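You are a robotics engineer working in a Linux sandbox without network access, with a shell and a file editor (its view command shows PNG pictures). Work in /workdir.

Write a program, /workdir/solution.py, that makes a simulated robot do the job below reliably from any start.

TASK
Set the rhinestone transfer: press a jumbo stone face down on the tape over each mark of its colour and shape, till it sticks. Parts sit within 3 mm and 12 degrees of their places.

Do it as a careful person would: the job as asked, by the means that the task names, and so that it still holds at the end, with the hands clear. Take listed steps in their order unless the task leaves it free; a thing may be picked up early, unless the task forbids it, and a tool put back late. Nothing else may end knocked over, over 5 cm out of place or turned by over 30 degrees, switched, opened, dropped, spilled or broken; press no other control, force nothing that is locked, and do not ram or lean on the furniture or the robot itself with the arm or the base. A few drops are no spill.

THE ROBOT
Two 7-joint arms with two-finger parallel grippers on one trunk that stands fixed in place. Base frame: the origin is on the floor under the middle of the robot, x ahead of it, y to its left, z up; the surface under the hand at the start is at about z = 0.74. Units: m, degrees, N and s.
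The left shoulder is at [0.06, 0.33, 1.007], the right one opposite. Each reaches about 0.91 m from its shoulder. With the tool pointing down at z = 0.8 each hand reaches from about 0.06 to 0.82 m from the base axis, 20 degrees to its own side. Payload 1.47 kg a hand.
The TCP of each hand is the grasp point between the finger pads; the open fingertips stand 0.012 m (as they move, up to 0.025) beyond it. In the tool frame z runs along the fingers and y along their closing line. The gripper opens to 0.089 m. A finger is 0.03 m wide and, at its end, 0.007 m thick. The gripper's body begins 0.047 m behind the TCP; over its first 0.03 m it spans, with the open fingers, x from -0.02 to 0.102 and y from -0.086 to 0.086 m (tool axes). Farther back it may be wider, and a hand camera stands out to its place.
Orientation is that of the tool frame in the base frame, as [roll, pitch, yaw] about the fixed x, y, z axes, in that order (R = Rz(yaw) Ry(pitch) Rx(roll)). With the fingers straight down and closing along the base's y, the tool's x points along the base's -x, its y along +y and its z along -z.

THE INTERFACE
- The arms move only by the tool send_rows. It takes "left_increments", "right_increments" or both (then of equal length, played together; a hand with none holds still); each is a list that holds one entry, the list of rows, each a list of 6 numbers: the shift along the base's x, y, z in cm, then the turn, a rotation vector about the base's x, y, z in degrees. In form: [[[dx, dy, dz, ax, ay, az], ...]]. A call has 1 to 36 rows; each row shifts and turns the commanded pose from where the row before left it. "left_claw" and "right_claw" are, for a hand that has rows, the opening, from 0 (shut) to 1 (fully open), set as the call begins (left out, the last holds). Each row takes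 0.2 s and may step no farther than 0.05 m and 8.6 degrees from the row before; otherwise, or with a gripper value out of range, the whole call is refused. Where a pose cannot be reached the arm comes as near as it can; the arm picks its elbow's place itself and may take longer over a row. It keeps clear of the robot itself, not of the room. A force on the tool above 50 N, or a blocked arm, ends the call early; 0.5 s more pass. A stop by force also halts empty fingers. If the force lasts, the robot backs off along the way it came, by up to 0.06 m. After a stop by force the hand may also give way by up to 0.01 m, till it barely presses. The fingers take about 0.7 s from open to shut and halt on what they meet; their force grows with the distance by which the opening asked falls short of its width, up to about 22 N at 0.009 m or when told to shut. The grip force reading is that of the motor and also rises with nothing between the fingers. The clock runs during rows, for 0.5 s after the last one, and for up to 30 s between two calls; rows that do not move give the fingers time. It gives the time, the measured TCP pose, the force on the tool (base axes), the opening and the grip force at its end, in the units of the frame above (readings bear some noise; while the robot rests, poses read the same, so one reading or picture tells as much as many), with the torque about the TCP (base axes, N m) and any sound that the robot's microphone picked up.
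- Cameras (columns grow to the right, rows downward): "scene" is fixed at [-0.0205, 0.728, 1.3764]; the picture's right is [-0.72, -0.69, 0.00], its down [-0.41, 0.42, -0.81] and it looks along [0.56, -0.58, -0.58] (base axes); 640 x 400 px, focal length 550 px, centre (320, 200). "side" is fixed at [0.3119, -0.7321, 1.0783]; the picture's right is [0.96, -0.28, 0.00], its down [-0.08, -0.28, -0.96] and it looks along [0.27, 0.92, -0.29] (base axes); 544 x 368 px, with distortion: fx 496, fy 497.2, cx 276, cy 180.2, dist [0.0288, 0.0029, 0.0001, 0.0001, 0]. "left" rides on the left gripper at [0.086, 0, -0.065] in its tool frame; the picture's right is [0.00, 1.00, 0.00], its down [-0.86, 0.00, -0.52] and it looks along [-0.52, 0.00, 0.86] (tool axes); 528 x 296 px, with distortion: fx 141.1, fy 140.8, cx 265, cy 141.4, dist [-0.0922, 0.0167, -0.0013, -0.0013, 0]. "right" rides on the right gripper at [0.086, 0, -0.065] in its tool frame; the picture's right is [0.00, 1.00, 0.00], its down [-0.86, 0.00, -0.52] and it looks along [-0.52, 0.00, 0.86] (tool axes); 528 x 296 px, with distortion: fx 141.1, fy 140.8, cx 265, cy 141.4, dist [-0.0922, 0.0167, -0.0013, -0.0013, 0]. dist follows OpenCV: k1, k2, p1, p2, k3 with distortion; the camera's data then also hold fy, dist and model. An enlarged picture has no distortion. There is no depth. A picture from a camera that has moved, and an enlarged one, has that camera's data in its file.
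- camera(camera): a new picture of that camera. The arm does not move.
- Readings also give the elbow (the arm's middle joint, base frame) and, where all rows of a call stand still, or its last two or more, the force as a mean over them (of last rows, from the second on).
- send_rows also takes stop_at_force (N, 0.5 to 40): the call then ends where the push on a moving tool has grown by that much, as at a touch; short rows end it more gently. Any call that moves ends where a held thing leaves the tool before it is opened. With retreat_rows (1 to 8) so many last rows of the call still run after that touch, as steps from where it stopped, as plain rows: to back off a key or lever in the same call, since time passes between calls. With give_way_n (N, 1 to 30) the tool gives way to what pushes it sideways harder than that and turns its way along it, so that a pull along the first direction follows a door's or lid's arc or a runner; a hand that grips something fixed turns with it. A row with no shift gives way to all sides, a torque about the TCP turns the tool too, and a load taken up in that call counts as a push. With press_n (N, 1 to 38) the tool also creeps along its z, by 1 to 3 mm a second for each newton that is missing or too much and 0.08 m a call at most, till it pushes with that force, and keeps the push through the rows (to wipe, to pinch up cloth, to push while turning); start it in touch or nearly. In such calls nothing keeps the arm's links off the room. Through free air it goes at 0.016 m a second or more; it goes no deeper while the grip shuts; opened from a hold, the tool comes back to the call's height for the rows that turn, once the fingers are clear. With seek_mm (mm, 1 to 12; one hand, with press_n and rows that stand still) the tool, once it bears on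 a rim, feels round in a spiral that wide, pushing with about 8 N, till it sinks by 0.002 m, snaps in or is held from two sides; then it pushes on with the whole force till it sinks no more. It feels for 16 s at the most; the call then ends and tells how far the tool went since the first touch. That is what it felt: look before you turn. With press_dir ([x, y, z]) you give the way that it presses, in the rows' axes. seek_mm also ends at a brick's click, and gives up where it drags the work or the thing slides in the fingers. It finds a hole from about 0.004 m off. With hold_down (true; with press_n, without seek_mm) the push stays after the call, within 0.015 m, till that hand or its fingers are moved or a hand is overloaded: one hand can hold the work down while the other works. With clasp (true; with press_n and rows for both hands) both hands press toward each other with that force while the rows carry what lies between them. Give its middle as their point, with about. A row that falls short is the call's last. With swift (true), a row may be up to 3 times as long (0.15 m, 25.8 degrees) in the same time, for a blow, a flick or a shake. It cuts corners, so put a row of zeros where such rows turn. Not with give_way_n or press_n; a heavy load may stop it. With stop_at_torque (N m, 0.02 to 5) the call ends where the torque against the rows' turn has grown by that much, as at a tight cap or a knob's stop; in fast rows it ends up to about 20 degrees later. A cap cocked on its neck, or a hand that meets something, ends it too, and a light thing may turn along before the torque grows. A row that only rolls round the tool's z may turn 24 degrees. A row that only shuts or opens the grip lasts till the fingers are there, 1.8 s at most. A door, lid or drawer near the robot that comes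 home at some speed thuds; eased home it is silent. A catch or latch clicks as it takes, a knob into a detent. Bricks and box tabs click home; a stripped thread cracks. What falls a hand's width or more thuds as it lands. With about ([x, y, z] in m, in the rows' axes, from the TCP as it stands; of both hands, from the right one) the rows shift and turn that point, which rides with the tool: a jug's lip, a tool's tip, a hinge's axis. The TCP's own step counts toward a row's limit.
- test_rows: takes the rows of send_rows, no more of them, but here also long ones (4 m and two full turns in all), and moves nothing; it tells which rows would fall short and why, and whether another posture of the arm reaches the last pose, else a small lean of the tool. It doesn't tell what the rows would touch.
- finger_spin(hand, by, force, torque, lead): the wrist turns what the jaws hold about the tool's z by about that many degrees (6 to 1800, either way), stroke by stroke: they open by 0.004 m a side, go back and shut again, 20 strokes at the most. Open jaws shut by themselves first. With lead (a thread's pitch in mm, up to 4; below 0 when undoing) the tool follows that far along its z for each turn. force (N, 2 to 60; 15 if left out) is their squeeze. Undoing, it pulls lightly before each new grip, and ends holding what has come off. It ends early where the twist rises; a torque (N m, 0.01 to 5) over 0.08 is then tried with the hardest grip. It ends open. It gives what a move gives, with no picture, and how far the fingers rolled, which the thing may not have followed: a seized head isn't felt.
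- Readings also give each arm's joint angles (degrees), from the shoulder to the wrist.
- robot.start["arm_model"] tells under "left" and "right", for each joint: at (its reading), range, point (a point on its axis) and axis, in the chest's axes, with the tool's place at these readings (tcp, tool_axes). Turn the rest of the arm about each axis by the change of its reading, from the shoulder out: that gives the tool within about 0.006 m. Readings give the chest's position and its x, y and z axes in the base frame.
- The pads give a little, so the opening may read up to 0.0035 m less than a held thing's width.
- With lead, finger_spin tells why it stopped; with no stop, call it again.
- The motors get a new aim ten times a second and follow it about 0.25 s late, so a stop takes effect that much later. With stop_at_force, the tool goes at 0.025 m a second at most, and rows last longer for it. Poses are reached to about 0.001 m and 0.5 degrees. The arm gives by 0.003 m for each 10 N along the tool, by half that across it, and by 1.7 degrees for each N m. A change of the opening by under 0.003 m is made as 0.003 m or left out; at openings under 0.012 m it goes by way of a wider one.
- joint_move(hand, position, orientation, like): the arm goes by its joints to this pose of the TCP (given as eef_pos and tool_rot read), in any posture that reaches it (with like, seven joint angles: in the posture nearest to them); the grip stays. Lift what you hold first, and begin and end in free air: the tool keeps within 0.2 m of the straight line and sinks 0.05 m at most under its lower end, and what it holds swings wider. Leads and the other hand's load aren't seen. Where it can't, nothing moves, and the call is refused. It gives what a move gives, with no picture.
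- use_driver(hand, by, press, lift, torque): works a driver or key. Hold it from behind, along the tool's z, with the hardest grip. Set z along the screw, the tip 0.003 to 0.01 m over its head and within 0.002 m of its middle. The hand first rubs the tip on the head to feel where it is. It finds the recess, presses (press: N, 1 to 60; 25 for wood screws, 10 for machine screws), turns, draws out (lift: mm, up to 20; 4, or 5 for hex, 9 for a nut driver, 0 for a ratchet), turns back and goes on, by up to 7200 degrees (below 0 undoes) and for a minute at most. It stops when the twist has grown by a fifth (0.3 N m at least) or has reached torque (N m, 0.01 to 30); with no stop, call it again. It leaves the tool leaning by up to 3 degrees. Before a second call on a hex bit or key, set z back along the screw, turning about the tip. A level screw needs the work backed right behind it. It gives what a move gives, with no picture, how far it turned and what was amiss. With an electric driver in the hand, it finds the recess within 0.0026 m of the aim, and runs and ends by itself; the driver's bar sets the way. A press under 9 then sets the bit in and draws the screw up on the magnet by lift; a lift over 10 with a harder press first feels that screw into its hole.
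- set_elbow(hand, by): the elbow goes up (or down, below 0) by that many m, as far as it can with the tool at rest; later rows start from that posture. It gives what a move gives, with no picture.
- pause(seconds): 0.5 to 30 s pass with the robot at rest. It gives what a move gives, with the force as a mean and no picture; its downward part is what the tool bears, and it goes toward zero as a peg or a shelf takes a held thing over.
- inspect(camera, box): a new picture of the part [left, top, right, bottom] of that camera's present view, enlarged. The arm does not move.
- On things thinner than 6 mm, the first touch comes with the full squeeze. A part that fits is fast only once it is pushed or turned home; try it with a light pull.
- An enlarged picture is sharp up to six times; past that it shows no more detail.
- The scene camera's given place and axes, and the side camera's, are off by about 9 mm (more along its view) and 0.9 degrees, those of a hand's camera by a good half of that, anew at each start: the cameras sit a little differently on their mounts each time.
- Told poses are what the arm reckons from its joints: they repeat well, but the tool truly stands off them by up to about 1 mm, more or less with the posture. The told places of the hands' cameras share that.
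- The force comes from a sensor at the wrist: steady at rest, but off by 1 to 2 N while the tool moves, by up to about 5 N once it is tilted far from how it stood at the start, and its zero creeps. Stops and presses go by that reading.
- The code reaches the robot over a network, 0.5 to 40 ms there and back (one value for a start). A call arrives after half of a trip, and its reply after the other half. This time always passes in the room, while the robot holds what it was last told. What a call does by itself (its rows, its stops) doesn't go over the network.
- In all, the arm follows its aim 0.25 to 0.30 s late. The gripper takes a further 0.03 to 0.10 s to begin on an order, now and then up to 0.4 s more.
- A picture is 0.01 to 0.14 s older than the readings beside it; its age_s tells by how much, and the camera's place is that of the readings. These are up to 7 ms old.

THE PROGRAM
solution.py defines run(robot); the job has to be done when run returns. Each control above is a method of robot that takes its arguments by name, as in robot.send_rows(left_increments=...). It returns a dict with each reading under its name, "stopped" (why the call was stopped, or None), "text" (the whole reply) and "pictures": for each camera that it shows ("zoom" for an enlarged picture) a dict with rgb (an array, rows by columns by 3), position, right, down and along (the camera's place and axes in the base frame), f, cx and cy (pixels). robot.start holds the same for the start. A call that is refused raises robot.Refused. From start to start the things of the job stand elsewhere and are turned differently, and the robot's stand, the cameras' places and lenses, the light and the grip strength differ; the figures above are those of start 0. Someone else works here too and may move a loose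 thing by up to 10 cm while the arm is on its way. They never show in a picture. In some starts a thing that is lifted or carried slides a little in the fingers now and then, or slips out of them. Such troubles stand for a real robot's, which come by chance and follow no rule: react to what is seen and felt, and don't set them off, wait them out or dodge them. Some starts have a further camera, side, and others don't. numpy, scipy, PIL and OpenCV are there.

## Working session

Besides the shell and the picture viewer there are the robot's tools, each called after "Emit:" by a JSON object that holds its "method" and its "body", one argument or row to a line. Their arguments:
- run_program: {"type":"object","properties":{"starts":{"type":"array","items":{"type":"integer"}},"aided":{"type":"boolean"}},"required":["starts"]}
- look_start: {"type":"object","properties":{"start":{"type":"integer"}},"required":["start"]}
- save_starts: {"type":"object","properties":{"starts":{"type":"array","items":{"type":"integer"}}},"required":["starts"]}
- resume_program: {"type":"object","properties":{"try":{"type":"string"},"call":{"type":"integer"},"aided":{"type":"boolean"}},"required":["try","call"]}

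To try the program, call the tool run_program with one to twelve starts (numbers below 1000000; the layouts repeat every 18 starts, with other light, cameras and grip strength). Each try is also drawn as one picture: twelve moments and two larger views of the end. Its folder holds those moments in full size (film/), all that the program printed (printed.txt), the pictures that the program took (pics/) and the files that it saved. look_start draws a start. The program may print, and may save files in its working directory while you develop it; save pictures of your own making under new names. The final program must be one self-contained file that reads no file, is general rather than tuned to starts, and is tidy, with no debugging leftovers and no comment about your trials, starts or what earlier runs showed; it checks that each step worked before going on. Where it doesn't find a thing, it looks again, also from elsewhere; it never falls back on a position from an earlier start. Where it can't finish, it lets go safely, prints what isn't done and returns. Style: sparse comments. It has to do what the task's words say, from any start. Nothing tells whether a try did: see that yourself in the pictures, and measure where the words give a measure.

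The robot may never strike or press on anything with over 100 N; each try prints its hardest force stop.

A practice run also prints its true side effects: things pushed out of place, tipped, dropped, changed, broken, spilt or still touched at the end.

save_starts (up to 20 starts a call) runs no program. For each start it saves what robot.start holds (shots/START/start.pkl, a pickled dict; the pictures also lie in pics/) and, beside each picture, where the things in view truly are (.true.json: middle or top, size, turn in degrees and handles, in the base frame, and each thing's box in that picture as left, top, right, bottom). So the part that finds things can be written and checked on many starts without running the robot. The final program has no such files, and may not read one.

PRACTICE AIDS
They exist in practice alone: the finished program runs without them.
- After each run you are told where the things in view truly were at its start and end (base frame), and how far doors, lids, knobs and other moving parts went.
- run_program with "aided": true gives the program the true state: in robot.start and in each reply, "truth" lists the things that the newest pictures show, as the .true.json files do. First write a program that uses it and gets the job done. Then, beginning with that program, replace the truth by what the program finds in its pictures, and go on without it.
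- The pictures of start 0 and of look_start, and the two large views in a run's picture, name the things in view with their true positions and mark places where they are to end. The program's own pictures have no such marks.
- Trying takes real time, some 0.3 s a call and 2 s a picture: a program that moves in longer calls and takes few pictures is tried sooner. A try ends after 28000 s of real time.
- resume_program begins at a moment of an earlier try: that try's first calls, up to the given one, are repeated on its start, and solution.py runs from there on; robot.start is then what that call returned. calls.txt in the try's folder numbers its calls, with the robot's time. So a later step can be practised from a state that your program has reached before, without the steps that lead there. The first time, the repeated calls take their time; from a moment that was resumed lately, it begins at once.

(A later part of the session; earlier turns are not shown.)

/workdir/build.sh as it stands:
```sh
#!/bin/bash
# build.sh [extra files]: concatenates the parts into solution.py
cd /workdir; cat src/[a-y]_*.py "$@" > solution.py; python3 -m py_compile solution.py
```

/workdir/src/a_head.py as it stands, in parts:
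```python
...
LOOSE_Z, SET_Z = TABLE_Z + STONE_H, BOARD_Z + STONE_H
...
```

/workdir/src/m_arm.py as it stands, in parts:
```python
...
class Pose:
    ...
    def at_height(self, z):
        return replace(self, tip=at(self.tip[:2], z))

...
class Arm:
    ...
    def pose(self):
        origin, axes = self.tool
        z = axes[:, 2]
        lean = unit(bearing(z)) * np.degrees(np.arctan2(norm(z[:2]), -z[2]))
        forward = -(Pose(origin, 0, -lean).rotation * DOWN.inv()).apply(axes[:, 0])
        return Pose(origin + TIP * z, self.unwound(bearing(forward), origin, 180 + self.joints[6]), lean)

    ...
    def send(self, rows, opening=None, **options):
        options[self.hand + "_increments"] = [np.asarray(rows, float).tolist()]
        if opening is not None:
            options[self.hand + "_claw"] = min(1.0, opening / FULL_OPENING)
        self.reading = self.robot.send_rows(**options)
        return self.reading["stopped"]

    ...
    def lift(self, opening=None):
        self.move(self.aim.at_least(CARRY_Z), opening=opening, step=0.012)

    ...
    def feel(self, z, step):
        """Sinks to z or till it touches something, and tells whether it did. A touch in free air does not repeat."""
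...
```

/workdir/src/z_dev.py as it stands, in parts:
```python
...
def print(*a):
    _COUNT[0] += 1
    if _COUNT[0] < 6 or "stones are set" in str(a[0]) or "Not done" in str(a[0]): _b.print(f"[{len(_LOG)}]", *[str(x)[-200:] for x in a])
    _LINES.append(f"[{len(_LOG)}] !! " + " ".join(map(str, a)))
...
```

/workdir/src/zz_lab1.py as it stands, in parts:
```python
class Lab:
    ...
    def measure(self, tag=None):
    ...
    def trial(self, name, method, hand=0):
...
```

Emit:
{"method": "run_program", "body": {
  "starts": [3,5,6,8,9],
  "aided": true
}}

```text
start 3: the program ran to its end; ended at 310 s after 260 calls; force stops 0; side effects: tr blue is still touched; picture: runs/024_start3/film.png
truly, at the start (base frame, m): pattern board middle [0.565, -0.015, 0.746], turned -90.0 degrees; jumbo orange stone middle [0.429, 0.035, 0.744], turned -47.0 degrees; jumbo orange stone middle [0.73, -0.107, 0.744], turned -60.0 degrees; jumbo orange stone middle [0.34, -0.103, 0.744], turned 29.0 degrees; jumbo orange stone middle [0.395, -0.101, 0.744], turned 64.0 degrees; jumbo orange stone middle [0.644, -0.317, 0.744], turned 123.0 degrees; jumbo orange stone middle [0.734, -0.16, 0.744], turned -29.0 degrees; jumbo orange stone middle [0.586, -0.348, 0.744], turned -68.0 degrees; jumbo orange stone middle [0.721, -0.327, 0.744], turned -164.0 degrees; jumbo blue stone middle [0.656, 0.353, 0.744], turned 11.0 degrees; jumbo blue stone middle [0.834, 0.202, 0.744], turned 173.0 degrees; jumbo blue stone middle [0.458, 0.244, 0.744], turned -76.0 degrees; jumbo blue stone middle [0.369, 0.031, 0.744], turned -6.0 degrees; jumbo blue stone middle [0.699, -0.004, 0.744], turned 26.0 degrees; jumbo blue stone middle [0.534, 0.205, 0.748],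 turned 88.0 degrees; jumbo blue stone middle [0.737, 0.043, 0.744], turned 100.0 degrees
truly, at the end (base frame, m): pattern board middle [0.565, -0.015, 0.746], turned -90.0 degrees; jumbo orange stone middle [0.429, 0.035, 0.744], turned -47.0 degrees; jumbo orange stone middle [0.73, -0.107, 0.744], turned -60.0 degrees; jumbo orange stone middle [0.34, -0.103, 0.744], turned 29.0 degrees; jumbo orange stone middle [0.395, -0.101, 0.744], turned 64.0 degrees; jumbo orange stone middle [0.644, -0.317, 0.744], turned 123.0 degrees; jumbo orange stone middle [0.734, -0.16, 0.744], turned -29.0 degrees; jumbo orange stone middle [0.586, -0.348, 0.744], turned -68.0 degrees; jumbo orange stone middle [0.721, -0.327, 0.744], turned -164.0 degrees; jumbo blue stone middle [0.611, 0.001, 0.756], turned -19.0 degrees; jumbo blue stone middle [0.834, 0.203, 0.783], turned 173.0 degrees; jumbo blue stone middle [0.583, 0.001, 0.756], turned -93.0 degrees; jumbo blue stone middle [0.568, 0.028, 0.756], turned 103.0 degrees; jumbo blue stone middle [0.574, 0.054, 0.756], turned 106.0 degrees; jumbo blue stone middle [0.529, 0.001, 0.757], turned 81.0 degrees; jumbo blue stone middle [0.737, 0.043, 0.744], turned 100.0 degrees
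[26] Trying again: the fingers did not get hold of a blue round stone.
[70] Trying again: a blue round stone is not where it was.
py", line 1129, in attempt
    action(*arguments)
    ~~~~~~^^^^^^^^^^^^
  File "solution.py", line 1073, in step
    self.set_held(mark) if direct else self.put_aside()
                                       ~~~~~~~~~~~~~~^^
  File "solution.py", line 936, in put_aside
    xy = self.free_place()
  File "solution.py", line 896, in free_place
    farthest = np.maximum(*(norm(xy - arm.shoulder[:2]) for arm in self.arms))
TypeError: maximum() takes from 2 to 3 positional arguments but 1 were given

start 5: the program ran to its end; ended at 271 s after 228 calls; force stops 0; side effects: tr blue is still touched; picture: runs/024_start5/film.png
truly, at the start (base frame, m): pattern board middle [0.565, -0.065, 0.746], turned -90.0 degrees; jumbo orange stone middle [0.698, -0.136, 0.744], turned -170.0 degrees; jumbo orange stone middle [0.41, -0.108, 0.744], turned -7.0 degrees; jumbo orange stone middle [0.592, -0.337, 0.748], turned -8.0 degrees; jumbo orange stone middle [0.405, 0.002, 0.744], turned -65.0 degrees; jumbo orange stone middle [0.716, -0.228, 0.744], turned -162.0 degrees; jumbo orange stone middle [0.669, -0.411, 0.744], turned 104.0 degrees; jumbo orange stone middle [0.425, -0.363, 0.744], turned 22.0 degrees; jumbo orange stone middle [0.348, -0.181, 0.744], turned 21.0 degrees; jumbo blue stone middle [0.317, 0.171, 0.744], turned -93.0 degrees; jumbo blue stone middle [0.436, 0.278, 0.744], turned 124.0 degrees; jumbo blue stone middle [0.532, 0.206, 0.748], turned -99.0 degrees; jumbo blue stone middle [0.708, -0.026, 0.744], turned -162.0 degrees; jumbo blue stone middle [0.494, 0.245, 0.744], turned 5.0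 degrees; jumbo blue stone middle [0.354, 0.082, 0.744], turned 171.0 degrees; jumbo blue stone middle [0.729, -0.071, 0.744], turned 21.0 degrees
truly, at the end (base frame, m): pattern board middle [0.565, -0.065, 0.746], turned -90.0 degrees; jumbo orange stone middle [0.698, -0.136, 0.744], turned -170.0 degrees; jumbo orange stone middle [0.41, -0.108, 0.744], turned -7.0 degrees; jumbo orange stone middle [0.592, -0.337, 0.748], turned -8.0 degrees; jumbo orange stone middle [0.405, 0.002, 0.744], turned -65.0 degrees; jumbo orange stone middle [0.716, -0.228, 0.744], turned -162.0 degrees; jumbo orange stone middle [0.669, -0.411, 0.744], turned 104.0 degrees; jumbo orange stone middle [0.425, -0.363, 0.744], turned 22.0 degrees; jumbo orange stone middle [0.348, -0.181, 0.744], turned 21.0 degrees; jumbo blue stone middle [0.567, -0.023, 0.756], turned -6.0 degrees; jumbo blue stone middle [0.583, -0.048, 0.756], turned 100.0 degrees; jumbo blue stone middle [0.611, -0.048, 0.756], turned -102.0 degrees; jumbo blue stone middle [0.708, -0.026, 0.787], turned -162.0 degrees; jumbo blue stone middle [0.556, -0.049, 0.756], turned -16.0 degrees; jumbo blue stone middle [0.354, 0.082, 0.744], turned 171.0 degrees; jumbo blue stone middle [0.729, -0.071, 0.744], turned 21.0 degrees
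py", line 1129, in attempt
    action(*arguments)
    ~~~~~~^^^^^^^^^^^^
  File "solution.py", line 1073, in step
    self.set_held(mark) if direct else self.put_aside()
                                       ~~~~~~~~~~~~~~^^
  File "solution.py", line 936, in put_aside
    xy = self.free_place()
  File "solution.py", line 896, in free_place
    farthest = np.maximum(*(norm(xy - arm.shoulder[:2]) for arm in self.arms))
TypeError: maximum() takes from 2 to 3 positional arguments but 1 were given

start 6: the program ran to its end; ended at 377 s after 317 calls; force stops 0; side effects: none; picture: runs/024_start6/film.png
truly, at the start (base frame, m): pattern board middle [0.565, 0.035, 0.746], turned -90.0 degrees; jumbo orange stone middle [0.704, -0.025, 0.744], turned 76.0 degrees; jumbo orange stone middle [0.731, -0.292, 0.744], turned -7.0 degrees; jumbo orange stone middle [0.363, -0.084, 0.744], turned -123.0 degrees; jumbo orange stone middle [0.701, 0.049, 0.744], turned -123.0 degrees; jumbo orange stone middle [0.727, -0.154, 0.744], turned -65.0 degrees; jumbo orange stone middle [0.463, -0.247, 0.744], turned -158.0 degrees; jumbo orange stone middle [0.381, -0.184, 0.744], turned -75.0 degrees; jumbo orange stone middle [0.652, -0.293, 0.744], turned 141.0 degrees; jumbo blue stone middle [0.565, 0.244, 0.748], turned -146.0 degrees; jumbo blue stone middle [0.571, 0.359, 0.744], turned -93.0 degrees; jumbo blue stone middle [0.791, 0.29, 0.744], turned 96.0 degrees; jumbo blue stone middle [0.415, 0.299, 0.744], turned -154.0 degrees; jumbo blue stone middle [0.42, -0.042, 0.744], turned 145.0 degrees; jumbo blue stone middle [0.838, 0.263, 0.744], turned -17.0 degrees; jumbo blue stone middle [0.517, 0.296, 0.749], turned 77.0 degrees
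truly, at the end (base frame, m): pattern board middle [0.582, 0.035, 0.746], turned -90.0 degrees; jumbo orange stone middle [0.704, -0.025, 0.744], turned 76.0 degrees; jumbo orange stone middle [0.731, -0.292, 0.744], turned -7.0 degrees; jumbo orange stone middle [0.363, -0.084, 0.744], turned -123.0 degrees; jumbo orange stone middle [0.701, 0.049, 0.744], turned -123.0 degrees; jumbo orange stone middle [0.727, -0.154, 0.744], turned -65.0 degrees; jumbo orange stone middle [0.463, -0.247, 0.744], turned -158.0 degrees; jumbo orange stone middle [0.381, -0.184, 0.744], turned -75.0 degrees; jumbo orange stone middle [0.652, -0.293, 0.744], turned 141.0 degrees; jumbo blue stone middle [0.584, 0.079, 0.757], turned -65.0 degrees; jumbo blue stone middle [0.546, 0.052, 0.756], turned 2.0 degrees; jumbo blue stone middle [0.619, 0.105, 0.756], turned 83.0 degrees; jumbo blue stone middle [0.598, 0.052, 0.756], turned -176.0 degrees; jumbo blue stone middle [0.42, -0.042, 0.744], turned 145.0 degrees; jumbo blue stone middle [0.838, 0.263, 0.744], turned -17.0 degrees; jumbo blue stone middle [0.573, 0.052, 0.757], turned 59.0 degrees
[(0.0, 1.4), (0.8, 1.5), (2.3, 0.1), (2.9, 0.1), (2.6, 0.1), (2.8, 0.1), (2.9, 0.1), (4.4, 0.1)]

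start 8: the program ran to its end; ended at 372 s after 326 calls; force stops 0; side effects: none; picture: runs/024_start8/film.png
truly, at the start (base frame, m): pattern board middle [0.565, 0.035, 0.746], turned -90.0 degrees; jumbo orange stone middle [0.706, -0.018, 0.744], turned -59.0 degrees; jumbo orange stone middle [0.631, -0.306, 0.744], turned -155.0 degrees; jumbo orange stone middle [0.716, -0.154, 0.744], turned 11.0 degrees; jumbo orange stone middle [0.4, -0.12, 0.744], turned -12.0 degrees; jumbo orange stone middle [0.451, -0.169, 0.744], turned 12.0 degrees; jumbo orange stone middle [0.395, -0.044, 0.744], turned -120.0 degrees; jumbo orange stone middle [0.369, -0.211, 0.744], turned 20.0 degrees; jumbo orange stone middle [0.537, -0.14, 0.748], turned -58.0 degrees; jumbo blue stone middle [0.302, 0.125, 0.744], turned -74.0 degrees; jumbo blue stone middle [0.46, 0.383, 0.744], turned 67.0 degrees; jumbo blue stone middle [0.686, 0.328, 0.744], turned 179.0 degrees; jumbo blue stone middle [0.361, 0.189, 0.744], turned 108.0 degrees; jumbo blue stone middle [0.573, 0.185, 0.744], turned -153.0 degrees; jumbo blue stone middle [0.435, 0.142, 0.744], turned -70.0 degrees; jumbo blue stone middle [0.36, 0.141, 0.744], turned 127.0 degrees
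truly, at the end (base frame, m): pattern board middle [0.583, 0.035, 0.746], turned -90.0 degrees; jumbo orange stone middle [0.706, -0.018, 0.744], turned -59.0 degrees; jumbo orange stone middle [0.631, -0.306, 0.744], turned -155.0 degrees; jumbo orange stone middle [0.716, -0.154, 0.744], turned 11.0 degrees; jumbo orange stone middle [0.4, -0.12, 0.744], turned -12.0 degrees; jumbo orange stone middle [0.451, -0.169, 0.744], turned 12.0 degrees; jumbo orange stone middle [0.395, -0.044, 0.744], turned -120.0 degrees; jumbo orange stone middle [0.369, -0.211, 0.744], turned 20.0 degrees; jumbo orange stone middle [0.537, -0.14, 0.748], turned -58.0 degrees; jumbo blue stone middle [0.62, 0.104, 0.756], turned -126.0 degrees; jumbo blue stone middle [0.599, 0.051, 0.756], turned 28.0 degrees; jumbo blue stone middle [0.594, 0.104, 0.757], turned -128.0 degrees; jumbo blue stone middle [0.628, 0.079, 0.756], turned -139.0 degrees; jumbo blue stone middle [0.586, 0.078, 0.756], turned 175.0 degrees; jumbo blue stone middle [0.629, 0.051, 0.756], turned -60.0 degrees; jumbo blue stone middle [0.36, 0.141, 0.744], turned 127.0 degrees
[(0.0, 1.3), (2.9, 0.0), (2.9, 0.1), (1.9, 0.1), (2.6, 0.1), (2.4, 0.1), (2.8, 0.0), (4.6, 0.2)]

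start 9: the program ran to its end; ended at 382 s after 321 calls; force stops 0; side effects: none; picture: runs/024_start9/film.png
truly, at the start (base frame, m): pattern board middle [0.587, -0.064, 0.746], turned -90.0 degrees; jumbo orange stone middle [0.422, -0.094, 0.744], turned -60.0 degrees; jumbo orange stone middle [0.463, -0.343, 0.744], turned 123.0 degrees; jumbo orange stone middle [0.392, -0.376, 0.744], turned -49.0 degrees; jumbo orange stone middle [0.38, -0.112, 0.744], turned -80.0 degrees; jumbo orange stone middle [0.723, -0.071, 0.744], turned -81.0 degrees; jumbo orange stone middle [0.398, -0.198, 0.744], turned -86.0 degrees; jumbo orange stone middle [0.548, -0.263, 0.748], turned 144.0 degrees; jumbo orange stone middle [0.352, -0.192, 0.744], turned -135.0 degrees; jumbo blue stone middle [0.52, 0.288, 0.744], turned 148.0 degrees; jumbo blue stone middle [0.494, 0.244, 0.744], turned 62.0 degrees; jumbo blue stone middle [0.599, 0.318, 0.744], turned -121.0 degrees; jumbo blue stone middle [0.346, 0.225, 0.744], turned 119.0 degrees; jumbo blue stone middle [0.593, 0.22, 0.749], turned 57.0 degrees; jumbo blue stone middle [0.413, 0.268, 0.744], turned 121.0 degrees; jumbo blue stone middle [0.452, 0.082, 0.744], turned 34.0 degrees
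truly, at the end (base frame, m): pattern board middle [0.605, -0.065, 0.746], turned -90.0 degrees; jumbo orange stone middle [0.422, -0.094, 0.744], turned -60.0 degrees; jumbo orange stone middle [0.463, -0.343, 0.744], turned 123.0 degrees; jumbo orange stone middle [0.392, -0.376, 0.744], turned -49.0 degrees; jumbo orange stone middle [0.38, -0.112, 0.744], turned -80.0 degrees; jumbo orange stone middle [0.723, -0.071, 0.744], turned -81.0 degrees; jumbo orange stone middle [0.398, -0.198, 0.744], turned -86.0 degrees; jumbo orange stone middle [0.548, -0.263, 0.748], turned 144.0 degrees; jumbo orange stone middle [0.352, -0.192, 0.744], turned -135.0 degrees; jumbo blue stone middle [0.568, -0.048, 0.756], turned -125.0 degrees; jumbo blue stone middle [0.595, -0.049, 0.757], turned 27.0 degrees; jumbo blue stone middle [0.616, 0.005, 0.757], turned -69.0 degrees; jumbo blue stone middle [0.649, -0.048, 0.756], turned 121.0 degrees; jumbo blue stone middle [0.645, 0.004, 0.756], turned 50.0 degrees; jumbo blue stone middle [0.623, -0.048, 0.756], turned 113.0 degrees; jumbo blue stone middle [0.608, -0.022, 0.756], turned 139.0 degrees
[(0.0, 1.5), (1.5, 0.1), (1.1, 0.1), (2.7, 0.1), (2.1, 0.1), (2.7, 0.1), (2.9, 0.1), (5.0, 0.1)]
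```

```bash
cd /workdir; cat > src/zz_x.py <<'E'


def held_press(n, slow):
    def method(arm, force):
        idle = arm.push
        arm.feel(SET_Z - 0.003, 0.0008)
        arm.send([np.zeros(6)] * 5, press_n=n + max(idle, 0))
        f = force()
        arm.aim = arm.aim.at_height(arm.pose.tip[2] - 0.0004 * f[2])
        rise = SET_Z + 0.008 - arm.aim.tip[2]
        k = round(n * 0.5 / 0.5) + 2
        arm.send([[0, 0, 0.05, 0, 0, 0]] * k + [[0, 0, rise * 100 - 0.05 * k, 0, 0, 0]] if slow else [[0, 0, 2.5, 0, 0, 0], [0, 0, rise * 100 - 2.5, 0, 0, 0]])
        arm.aim = arm.pose
        return f
    return method


def experiment(lab):
    lab.measure()
    for _ in range(4):
        for name, method in (("p10fast", held_press(10, 0)), ("p10slow", held_press(10, 1)), ("p4fast", held_press(4, 0)), ("p4slow", held_press(4, 1))):
            try:
                lab.trial(name, method, _ % 2)
            except Trouble as e:
                _b.print(e); lab.job.arm.lift()
E
./build.sh src/z_dev.py src/zz_lab0.py src/zz_lab1.py src/zz_x.py
```

```text
(no output)
```

Emit:
{"method": "resume_program", "body": {
  "try": "021_start17",
  "call": 690,
  "aided": true
}}

```text
start 17: the program ran to its end; ended at 4081 s after 1848 calls; force stops 1, the hardest at 62 N; side effects: none; picture: runs/025_start17/film.png
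truly, at the start (base frame, m): pattern board middle [0.565, 0.085, 0.746], turned -90.0 degrees; jumbo orange stone middle [0.534, -0.141, 0.748], turned -66.0 degrees; jumbo orange stone middle [0.416, -0.068, 0.744], turned -52.0 degrees; jumbo orange stone middle [0.385, -0.149, 0.744], turned 62.0 degrees; jumbo orange stone middle [0.341, -0.11, 0.744], turned -169.0 degrees; jumbo orange stone middle [0.621, -0.243, 0.744], turned 158.0 degrees; jumbo orange stone middle [0.737, 0.002, 0.744], turned 147.0 degrees; jumbo orange stone middle [0.567, -0.21, 0.748], turned -109.0 degrees; jumbo orange stone middle [0.334, -0.169, 0.744], turned 167.0 degrees; jumbo blue stone middle [0.309, 0.339, 0.744], turned 75.0 degrees; jumbo blue stone middle [0.694, 0.112, 0.744], turned 106.0 degrees; jumbo blue stone middle [0.719, 0.428, 0.744], turned -12.0 degrees; jumbo blue stone middle [0.369, 0.309, 0.744], turned 119.0 degrees; jumbo blue stone middle [0.392, 0.195, 0.744], turned 172.0 degrees; jumbo blue stone middle [0.712, 0.059, 0.744], turned -137.0 degrees; jumbo blue stone middle [0.378, 0.357, 0.744], turned -120.0 degrees
truly, at the end (base frame, m): pattern board middle [0.547, 0.09, 0.746], turned -92.0 degrees; jumbo orange stone middle [0.589, 0.012, 0.756], turned -68.0 degrees; jumbo orange stone middle [0.562, 0.014, 0.757], turned -71.0 degrees; jumbo orange stone middle [0.509, 0.016, 0.756], turned 48.0 degrees; jumbo orange stone middle [0.553, 0.069, 0.756], turned 81.0 degrees; jumbo orange stone middle [0.59, 0.04, 0.756], turned 84.0 degrees; jumbo orange stone middle [0.592, 0.066, 0.756], turned 40.0 degrees; jumbo orange stone middle [0.552, 0.041, 0.756], turned 161.0 degrees; jumbo orange stone middle [0.535, 0.015, 0.756], turned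 169.0 degrees; jumbo blue stone middle [0.593, 0.105, 0.757], turned 57.0 degrees; jumbo blue stone middle [0.56, 0.159, 0.756], turned 175.0 degrees; jumbo blue stone middle [0.552, 0.133, 0.757], turned 46.0 degrees; jumbo blue stone middle [0.593, 0.131, 0.756], turned -156.0 degrees; jumbo blue stone middle [0.54, 0.107, 0.756], turned 170.0 degrees; jumbo blue stone middle [0.588, 0.157, 0.756], turned -135.0 degrees; jumbo blue stone middle [0.566, 0.105, 0.756], turned -146.0 degrees
the left arm did not get to [0.461 0.086 0.745]
p10slow kick -18.0 moved {}
p4fast kick 17.0 moved {}
p4slow kick -19.0 moved {}
p10fast kick 17.0 moved {}
p10slow kick -19.0 moved {2: 1.0}
p4fast kick 17.0 moved {}
p4slow kick -18.0 moved {}
p10fast kick 18.0 moved {}
p10slow kick -19.0 moved {}
p4fast kick 17.0 moved {}
p4slow kick -19.0 moved {}
p10fast kick 18.0 moved {}
p10slow pressing 1.0 moved {13: 0.5}
p10slow kick -19.0 moved {}
p4fast kick 19.0 moved {}
p4slow kick -19.0 moved {}
```

```bash
cd /workdir; sed -n '/n=18/,$p' runs/021_start13/log.txt | grep -v -E " (press|hover) " | cut -c1-200 | head -42; echo; grep -B2 -A2 '!! Try' runs/021_start2/log.txt runs/021_start17/log.txt runs/021_start4/log.txt -h | cut -c1-190; cat runs/021*/log.txt | grep -o 'j=\[.*\]' | tr -d 'j=[],' | awk '{if($1>a)a=$1; if($1<b)b=$1; if(c==0||$2<c)c=$2} END{print a,b,c}'
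```

```text
[208] take r orange round n=17.0 xy=[829.9, -209.4] z=749.0 yaw=348.0 ahead=-6.0 direct=0.0 lean=18.0 room=11.8 j=[4.8, 48.7] t=781.5
[211] take r orange round n=17.0 xy=[501.3, -99.8] z=749.0 yaw=8.0 ahead=4.0 direct=1.0 lean=0.0 room=20.0 j=[10.3, 124.3] t=807.9
[214] lay dz=0.1 arm=[0.3, 0.5] miss=[0.3, 0.4] f=1.4 yaw=-88.0 j=[-5.7, 50.8] room=7.4
[216] check err=[1.0, -0.5] angle=-90.1 score=0.78
[218] take l green drop n=18.0 xy=[823.6, 222.8] z=749.0 yaw=12.0 ahead=-4.0 direct=0.0 lean=15.0 room=-6.2 j=[1.3, 50.5] t=850.2
[219] !! Trying again: the fingers met something beside a green drop stone.
[222] take l green drop n=18.0 xy=[899.3, 253.5] z=749.0 yaw=164.0 ahead=8.0 direct=0.0 lean=35.0 room=20.0 j=[-23.0, 46.5] t=866.0
[225] take l green drop n=18.0 xy=[486.5, 117.5] z=749.0 yaw=312.0 ahead=0.0 direct=1.0 lean=0.0 room=20.0 j=[40.7, 121.5] t=898.7
[228] lay dz=0.3 arm=[1.4, 0.5] miss=[1.5, 0.8] f=0.2 yaw=77.1 j=[33.1, 85.7] room=2.6
[228] lay dz=-0.2 arm=[1.1, 0.8] miss=[1.0, 0.6] f=0.1 yaw=77.1 j=[33.0, 85.8] room=2.6
[230] check err=[0.3, -1.0] angle=-3.1 score=0.77
[232] take l green drop n=19.0 xy=[823.7, 222.8] z=749.0 yaw=124.0 ahead=-6.0 direct=0.0 lean=21.0 room=0.5 j=[37.6, 45.7] t=950.6
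[233] !! Trying again: the fingers did not get hold of a green drop stone.
[235] !! Trying again: a green drop stone is not where it was.
[268] survey bd1(669,5,12) gd4(844,229,0) od1(669,-80,12) od1(672,-99,12) pr5(783,155,4) pr4(633,-289,4) pr3(704,-249,4)
[270] take l green drop n=19.0 xy=[844.4, 229.5] z=749.0 yaw=228.0 ahead=8.0 direct=0.0 lean=42.0 room=0.3 j=[29.8, 46.0] t=1018.8
[271] !! Trying again: the fingers met something beside a green drop stone.
[273] take l green drop n=19.0 xy=[842.7, 227.3] z=749.0 yaw=180.0 ahead=6.0 direct=0.0 lean=19.0 room=-5.9 j=[27.0, 47.0] t=1040.7
[274] !! Trying again: the fingers met something beside a green drop stone.
[276] take l green drop n=19.0 xy=[842.7, 227.4] z=749.0 yaw=12.0 ahead=-8.0 direct=0.0 lean=20.0 room=-6.2 j=[26.8, 47.3] t=1058.5
[277] !! Trying again: the fingers met something beside a green drop stone.
[310] survey gd5(842,229,0) od1(669,-99,12) od1(696,-99,12) pr4(704,-249,4) pr4(634,-289,4) pr2(782,156,4)
[312] take l green drop n=19.0 xy=[841.9, 228.4] z=749.0 yaw=140.0 ahead=6.0 direct=0.0 lean=24.0 room=-6.2 j=[19.8, 48.7] t=1113.6
[313] !! Trying again: the fingers met something beside a green drop stone.
[354] review err=[0.8, 0.4, 0.2, 0.6, 0.2, 0.7, 1.0, 0.1, 1.1, 1.1, 0.2, 0.2, 0.7, 0.3, 0.6, 1.1, 1.1, 1.0, 1.4] angle=[-3.3]
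[356] take l green drop n=19.0 xy=[841.9, 228.7] z=749.0 yaw=332.0 ahead=-8.0 direct=0.0 lean=22.0 room=-6.2 j=[10.8, 46.0] t=1152.3
[357] !! Trying again: the fingers met something beside a green drop stone.
[359] take l green drop n=19.0 xy=[841.7, 228.5] z=749.0 yaw=204.0 ahead=8.0 direct=0.0 lean=22.0 room=-6.2 j=[19.4, 49.9] t=1179.2
[360] !! Trying again: the fingers met something beside a green drop stone.
[393] survey bd2(659,39,12) gd4(842,229,0) od3(669,-82,8) pr5(704,-249,4) pr3(782,156,4) pr3(633,-289,4)
[395] take l green drop n=19.0 xy=[841.5, 228.5] z=749.0 yaw=120.0 ahead=8.0 direct=0.0 lean=36.0 room=-6.2 j=[7.1, 49.2] t=1244.1
[398] take l green drop n=19.0 xy=[501.0, 102.5] z=749.0 yaw=44.0 ahead=0.0 direct=1.0 lean=0.0 room=20.0 j=[18.7, 116.9] t=1281.6
[401] lay dz=0.1 arm=[0.9, 0.1] miss=[0.9, -0.0] f=0.0 yaw=294.6 j=[-28.3, 75.3] room=16.7
[403] check err=[0.9, -1.1] angle=6.5 score=0.74
[446] review err=[0.9, 0.7, 0.5, 0.5, 0.1, 0.5, 1.0, 0.1, 0.9, 1.0, 0.1, 0.4, 0.6, 0.3, 0.7, 1.1, 0.9, 1.0, 1.2, 1.4] angle=[-3.3, 6.6]
[446] !! All 20 stones are set.
[494] review err=[0.8, 0.4, 0.2, 0.6, 0.2, 0.6, 1.0, 0.1, 1.1, 1.2, 0.4, 0.2, 0.9, 0.5, 0.5, 1.3, 1.1, 1.2, 1.4, 1.5, 0.5] angle=[-3.1, 6.8]
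[528] survey bd1(669,6,12) bd1(660,43,12) od1(669,-99,12) od1(698,-97,12) pr4(782,156,4) pr4(633,-290,5)
[573] review err=[0.8, 0.5, 0.5, 0.6, 0.2, 0.8, 1.1, 0.1, 0.9, 1.1, 0.1, 0.3, 0.7, 0.2, 0.6, 1.0, 1.0, 1.0, 1.3, 1.3, 1.7] angle=[-3.4, 6.5]
[573] kick review board=[22.3, 1.4, 0.2] control=1.0 moved=[0.0, 0.1, 0.3, 0.0, 0.1, 0.3, 0.1, 0.1, 0.2, 0.4, 0.3, 0.3, 0.2, 0.4, 0.2, 0.3, 0.1, 0.3, 0.3, 0.3, 1.7]

[185] take l green drop n=19.0 xy=[446.1, 118.2] z=749.0 yaw=140.0 ahead=0.0 direct=1.0 lean=0.0 room=20.0 j=[28.1, 129.4] t=821.2
[188] hover mark=[-0.2, -0.0] score=[0.73, 0.4] held=[2.0, -0.8] angle=161.2
[188] !! Trying again: the fingers have no room at a green drop mark with this grip.
[190] take l green drop n=19.0 xy=[405.2, -8.0] z=749.0 yaw=340.0 ahead=0.0 direct=1.0 lean=0.0 room=20.0 j=[53.5, 118.5] t=854.3
[193] hover mark=[-0.4, -0.5] score=[0.64, 0.56] held=[-0.2, 0.2] angle=-0.2
--
[108] check err=[-1.0, -1.2] angle=-89.4 score=0.55
[110] take l blue round n=9.0 xy=[816.4, 300.0] z=749.0 yaw=148.0 ahead=2.0 direct=0.0 lean=13.0 room=11.0 j=[17.2, 48.3] t=390.6
[111] !! Trying again: the fingers met something beside a blue round stone.
[113] take l blue round n=9.0 xy=[816.5, 300.1] z=749.0 yaw=184.0 ahead=2.0 direct=0.0 lean=11.0 room=15.8 j=[18.8, 47.7] t=409.5
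[116] take l blue round n=9.0 xy=[406.6, 136.3] z=749.0 yaw=348.0 ahead=-2.0 direct=1.0 lean=0.0 room=20.0 j=[-0.3, 145.4] t=444.1
--
[66] check err=[-0.6, 0.8] angle=-90.2 score=0.53
[68] take l blue round n=3.0 xy=[522.4, 134.3] z=754.0 yaw=28.0 ahead=-2.0 direct=1.0 lean=0.0 room=5.0 j=[21.2, 123.7] t=191.2
[69] !! Trying again: the left arm was stopped: stopped in row 10 (left hand): the held thing left the tool; the commanded pose is now the measured one.
[102] survey bd5(568,-87,12) br6(611,-97,12) br6(540,170,5) br4(619,221,0) br3(728,-64,0) br5(732,-111,0) br3(797,178,0) br4(732,185,0) gd5(728,-186,0) gd5(568,316,0) od2(569,-182,4) od1(567
[104] take r blue round n=3.0 xy=[610.1, -97.6] z=761.0 yaw=4.0 ahead=-2.0 direct=1.0 lean=0.0 room=8.9 j=[31.5, 88.3] t=244.6
53.5 -45.0 45.7
```

```bash
cd /workdir && ls && wc -l src/* && cat build.sh && cat src/a_head.py src/b_view.py src/c_board.py
```

```text
__pycache__
build.sh
collect.py
ds.py
ed.py
ex1.py
exlib.py
mklab.py
mont.py
off.py
pics
pr.sh
runs
shots
solution.py
src
start0
t1.py
t2.py
t3.py
t4.py
t5.py
t6.py
t7.py
t8.py
t9.py
tab.py
up.py
v
   54 src/a_head.py
   88 src/b_view.py
   91 src/c_board.py
  176 src/d_stones.py
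   96 src/e_room.py
  205 src/m_arm.py
  440 src/p_job.py
   43 src/z_dev.py
   36 src/zz_kick.py
    4 src/zz_lab0.py
   67 src/zz_lab1.py
   25 src/zz_x.py
 1325 total
#!/bin/bash
# build.sh [extra files]: concatenates the parts into solution.py
cd /workdir; cat src/[a-y]_*.py "$@" > solution.py; python3 -m py_compile solution.py
"""Sets the rhinestone transfer: a stone of the right colour and shape on every mark of the sheet."""
from dataclasses import dataclass, field, replace

import cv2
import numpy as np
from scipy import ndimage, optimize
from scipy.spatial.transform import Rotation

# The parts (m). Hues are bearings of (red, blue) against green, in the order of the instruction card.
TABLE_Z, BOARD_Z = 0.74, 0.752
SHEET_SIZE, FRAME = np.array([0.226, 0.186]), 0.007
STONE_R, STONE_H, DROP_HALF = 0.010, 0.009, np.array([0.014, 0.009])
LOOSE_Z, SET_Z = TABLE_Z + STONE_H, BOARD_Z + STONE_H
HUES = {"blue": 110, "orange": -40, "green": -145, "purple": 55}
SHAPES = ("round", "drop")

# The gripper and how it is used (m, degrees, N).
TIP, FINGER_HALF, FINGER_THICK, FULL_OPENING = 0.025, 0.015, 0.0075, 0.0887
LOOK_OPENING, TAKE_SLACK, RELEASE, BITE = 0.03, 0.01, 0.0045, 0.0055
CARRY_Z, LOOK_Z, HIGH_Z = 0.785, 0.83, 1.0
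SLIGHT_LEAN, MOST_LEAN = 5, 50
TOUCH, PRESS = 1.6, 8
DOWN = Rotation.from_euler("y", 180, degrees=True)


class Trouble(Exception):
    """A step did not work out."""


def unit(degrees):
    a = np.radians(degrees)
    return np.stack([np.cos(a), np.sin(a)], -1)


def turn(points, degrees):
    c, s = unit(degrees)
    return np.asarray(points) @ np.array([[c, s], [-s, c]])


def bearing(v):
    return np.degrees(np.arctan2(v[1], v[0]))


def wrap(degrees):
    return (degrees + 180) % 360 - 180


def at(xy, z):
    xy = np.asarray(xy, float)
    return np.concatenate([xy, np.broadcast_to(z, xy.shape[:-1])[..., None]], -1)


def norm(v):
    return np.linalg.norm(v, axis=-1)

# ---------------------------------------------------------------- pictures

class View:
    """A hand camera's picture; `fix` (turn, shift in camera axes) corrects the camera's told place."""

    def __init__(self, picture, tool, opening, fix, cast):
        self.picture, self.tool, self.opening = picture, tool, opening
        self.image = np.log(picture["rgb"].astype(np.float32) + 12) - np.float32(cast)
        self.mount(fix)

    def mount(self, fix):
        p = self.picture
        told = Rotation.from_matrix(np.array([p["right"], p["down"], p["along"]]).T)
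        self.axes = (told * Rotation.from_rotvec(fix[:3])).as_matrix()
        self.eye = p["position"] + told.apply(fix[3:])

    def pixels(self, points):
        p = self.picture
        q = (points - self.eye) @ self.axes
        depth = np.maximum(q[..., 2], 1e-3)
        x, y = np.clip(q[..., 0] / depth, -9, 9), np.clip(q[..., 1] / depth, -9, 9)
        if "dist" in p:
            k1, k2, p1, p2, k3 = p["dist"]
            r2 = x * x + y * y
            s = 1 + r2 * (k1 + r2 * (k2 + r2 * k3))
            x, y = x * s + 2 * p1 * x * y + p2 * (r2 + 2 * x * x), y * s + p1 * (r2 + 2 * y * y) + 2 * p2 * x * y
        return np.stack([p["f"] * x + p["cx"], p.get("fy", p["f"]) * y + p["cy"]], -1)

    def onto(self, ray, z):
        """Where rays, given in camera axes, meet the level z."""
        d = ray @ self.axes.T
        return self.eye[:2] + d[..., :2] * ((z - self.eye[2]) / d[..., 2:])

    def middle(self, z):
        p = self.picture
        rows, columns = self.image.shape[:2]
        return self.onto(np.array([columns / 2 - p["cx"], rows / 2 - p["cy"], p["f"]]), z)

    def hidden(self, points):
        """True where the camera's own gripper may cover a point."""
        origin, axes = self.tool
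        eye, d = (self.eye - origin) @ axes, (points - self.eye) @ axes
        hit = eye + d * ((eye[0] - 0.021) / np.maximum(-d[..., :1], 1e-6))
        aside, height = np.abs(hit[..., 1]) - self.opening / 2, hit[..., 2]
        fingers = aside < np.interp(height, [-0.04, -0.022, 0.016], [0.045, 0.018, 0.009])
        return (height < -0.04) | (fingers & (height < 0.023 - 0.13 * self.opening))

    def sample(self, points):
        """Log colours at an array of points, and which of them lie in the picture."""
        uv = self.pixels(points).astype(np.float32) - 0.5
        rows, columns = self.image.shape[:2]
        inside = (uv[..., 0] > 0) & (uv[..., 0] < columns - 1) & (uv[..., 1] > 0) & (uv[..., 1] < rows - 1)
        return cv2.remap(self.image, uv[..., 0], uv[..., 1], cv2.INTER_LINEAR, None, cv2.BORDER_REPLICATE), inside

    def plan(self, grid, z):
        """The picture as seen from straight above on the level z, and where it is valid."""
        points = at(grid.xy, z)
        colours, inside = self.sample(points)
        return colours, inside & ~self.hidden(points)


class Grid:
    """A level raster; rows run along its x, columns along its y."""

    def __init__(self, centre, half, step, yaw=0.0):
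        self.centre, self.step, self.yaw = np.array(centre, float), step, yaw
        self.middle = np.round(np.broadcast_to(half, 2) / step).astype(int)
        self.xy = self.place(np.moveaxis(np.indices(2 * self.middle + 1), 0, -1))

    def place(self, index):
        return self.centre + turn((np.asarray(index) - self.middle) * self.step, self.yaw)

    def read(self, layer, xy):
        index = (turn(xy - self.centre, -self.yaw) / self.step + self.middle).astype(np.float32)
        flat = index.reshape(-1, index.shape[-2], 2)
        values = cv2.remap(layer, flat[..., 1], flat[..., 0], cv2.INTER_LINEAR, None, cv2.BORDER_REPLICATE)
        return values.reshape(index.shape[:-1] + layer.shape[2:])


def peak(score):
    return np.unravel_index(np.argmax(score), score.shape)


def chroma(colours):
    """Red and blue against green."""
    return colours[..., ::2] - colours[..., 1:2]


# ---------------------------------------------------------------- the board

def spot_sheet(view, size):
    """The light sheet in its dark frame: place and yaw (up to a half turn), or None."""
    grid = Grid((0.55, 0), (0.45, 0.6), 0.0015)
    colours, valid = view.plan(grid, BOARD_Z)
    grey = colours.max(-1)
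    for limit in np.percentile(grey[valid], 70) - np.array([0.7, 0.5, 0.9, 0.35]):
        light = ((grey > limit) & valid).astype(np.uint8)
        for outline in cv2.findContours(light, cv2.RETR_LIST, cv2.CHAIN_APPROX_SIMPLE)[0]:
            centre, sides, angle = cv2.minAreaRect(outline[..., ::-1].copy())
            if norm(np.sort(sides)[::-1] * grid.step - size) < 0.025:
                pose = fit_sheet(view, [*grid.place(centre), angle + 90 * (sides[1] > sides[0])], size, 0.012, 0.005)
                if pose is not None:
                    return pose
    return None


def sheet_outline(size):
    """Points along the sheet's edges in its own axes, and their outward normals."""
    along = np.linspace(-0.46, 0.46, 24)[:, None]
    normals = np.round(unit(np.array([0, 90, 180, 270])))
    points = [(n / 2 + along * n[::-1]) * size for n in normals]
    return np.concatenate(points), np.repeat(normals, len(along), 0)


def trace_sheet(view, pose, size, reach):
    """Rays to the sheet's edge where it shows within `reach`, their normals, and the normals of all places tried."""
    points, normals = sheet_outline(size)
    offsets = np.arange(-reach - 0.003, reach + 0.003, 0.0002)
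    line = at(pose[:2] + turn(points[:, None] + normals[:, None] * offsets[:, None], pose[2]), BOARD_Z)
    colours, inside = view.sample(line)
    usable = (inside & ~view.hidden(line)).all(1)
    grey = np.exp(colours).mean(-1)
    fall = -ndimage.gaussian_filter1d(grey, 3, axis=1, order=1)
    contrast = np.pad(grey[:, :-25] / grey[:, 25:], ((0, 0), (12, 13)))
    each, k = np.arange(len(line)), np.argmax(fall * (contrast > 1.6), 1)
    found = usable & (contrast[each, k] > 1.6)
    rays = (line[each, k] - view.eye) @ view.axes
    return rays[found], normals[found], normals[usable]


def edge_errors(view, rays, normals, pose, size):
    local = turn(view.onto(rays, BOARD_Z) - pose[:2], -pose[2])
    return (local * normals).sum(1) - np.abs(normals) @ size / 2


def fit_sheet(view, pose, size, reach, tolerance=0.0015):
    """The sheet's pose refined on one picture, as far as its edges are in view; None if they are not there."""
    pose = start = np.array(pose, float)
    for span in (reach, 2 * tolerance):
        rays, normals, tried = trace_sheet(view, pose, size, span)
        in_view = np.abs(tried).sum(0) >= 8
        used = np.abs(normals) @ in_view > 0
        rays, normals = rays[used], normals[used]
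        pose = optimize.least_squares(
            lambda p: np.r_[edge_errors(view, rays, normals, p, size), (p - start) * [0.05, 0.05, 2e-4]] * 1e3,
            pose, loss="soft_l1", f_scale=0.5, x_scale=[1e-3, 1e-3, 0.5]).x
    support = np.abs(normals[np.abs(edge_errors(view, rays, normals, pose, size)) < tolerance]).sum(0)
    return pose if support.sum() > 20 and (support >= 0.5 * np.abs(tried).sum(0))[in_view].all() else None


def adjust(views, pose, size):
    """The camera's correction, the sheet's pose and size that fit these views, and the worst view's misfit."""
    spread = np.array([0.01] * 3 + [0.005] * 3 + [1, 1, 100, 0.005, 0.005])
    start = guess = np.r_[np.zeros(6), pose, size]

    def errors(p):
        for view in views:
            view.mount(p[:6])
        return [edge_errors(view, *trace[:2], p[6:9], p[9:]) * 1e3 for view, trace in zip(views, traces)]

    for reach in (0.02, 0.005, 0.002):
        traces = [trace_sheet(view, guess[6:9], guess[9:], reach) for view in views]
        guess = optimize.least_squares(lambda p: np.r_[np.concatenate(errors(p)), (p - start) / spread], guess,
                                       loss="cauchy", f_scale=reach * 150, x_scale=np.minimum(spread, 0.01)).x
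        misfit = max(np.percentile(np.abs(e), 70) if len(e) > 15 else np.inf for e in errors(guess))
    return guess[:6], guess[6:9], guess[9:], misfit / 1e3


def colour_cast(views, pose, size):
    points, normals = sheet_outline(size)
    margin = at(pose[:2] + turn(points - 0.003 * normals, pose[2]), BOARD_Z)[None]
    white = np.median(np.concatenate([colours[inside] for colours, inside in (v.sample(margin) for v in views)]), 0)
    return white - white[1]


def past_board(xy, pose):
    """How far outside the board a point lies; below 0 on it."""
    return (np.abs(turn(xy - pose[:2], -pose[2])) - SHEET_SIZE / 2 - FRAME).max(-1)
```

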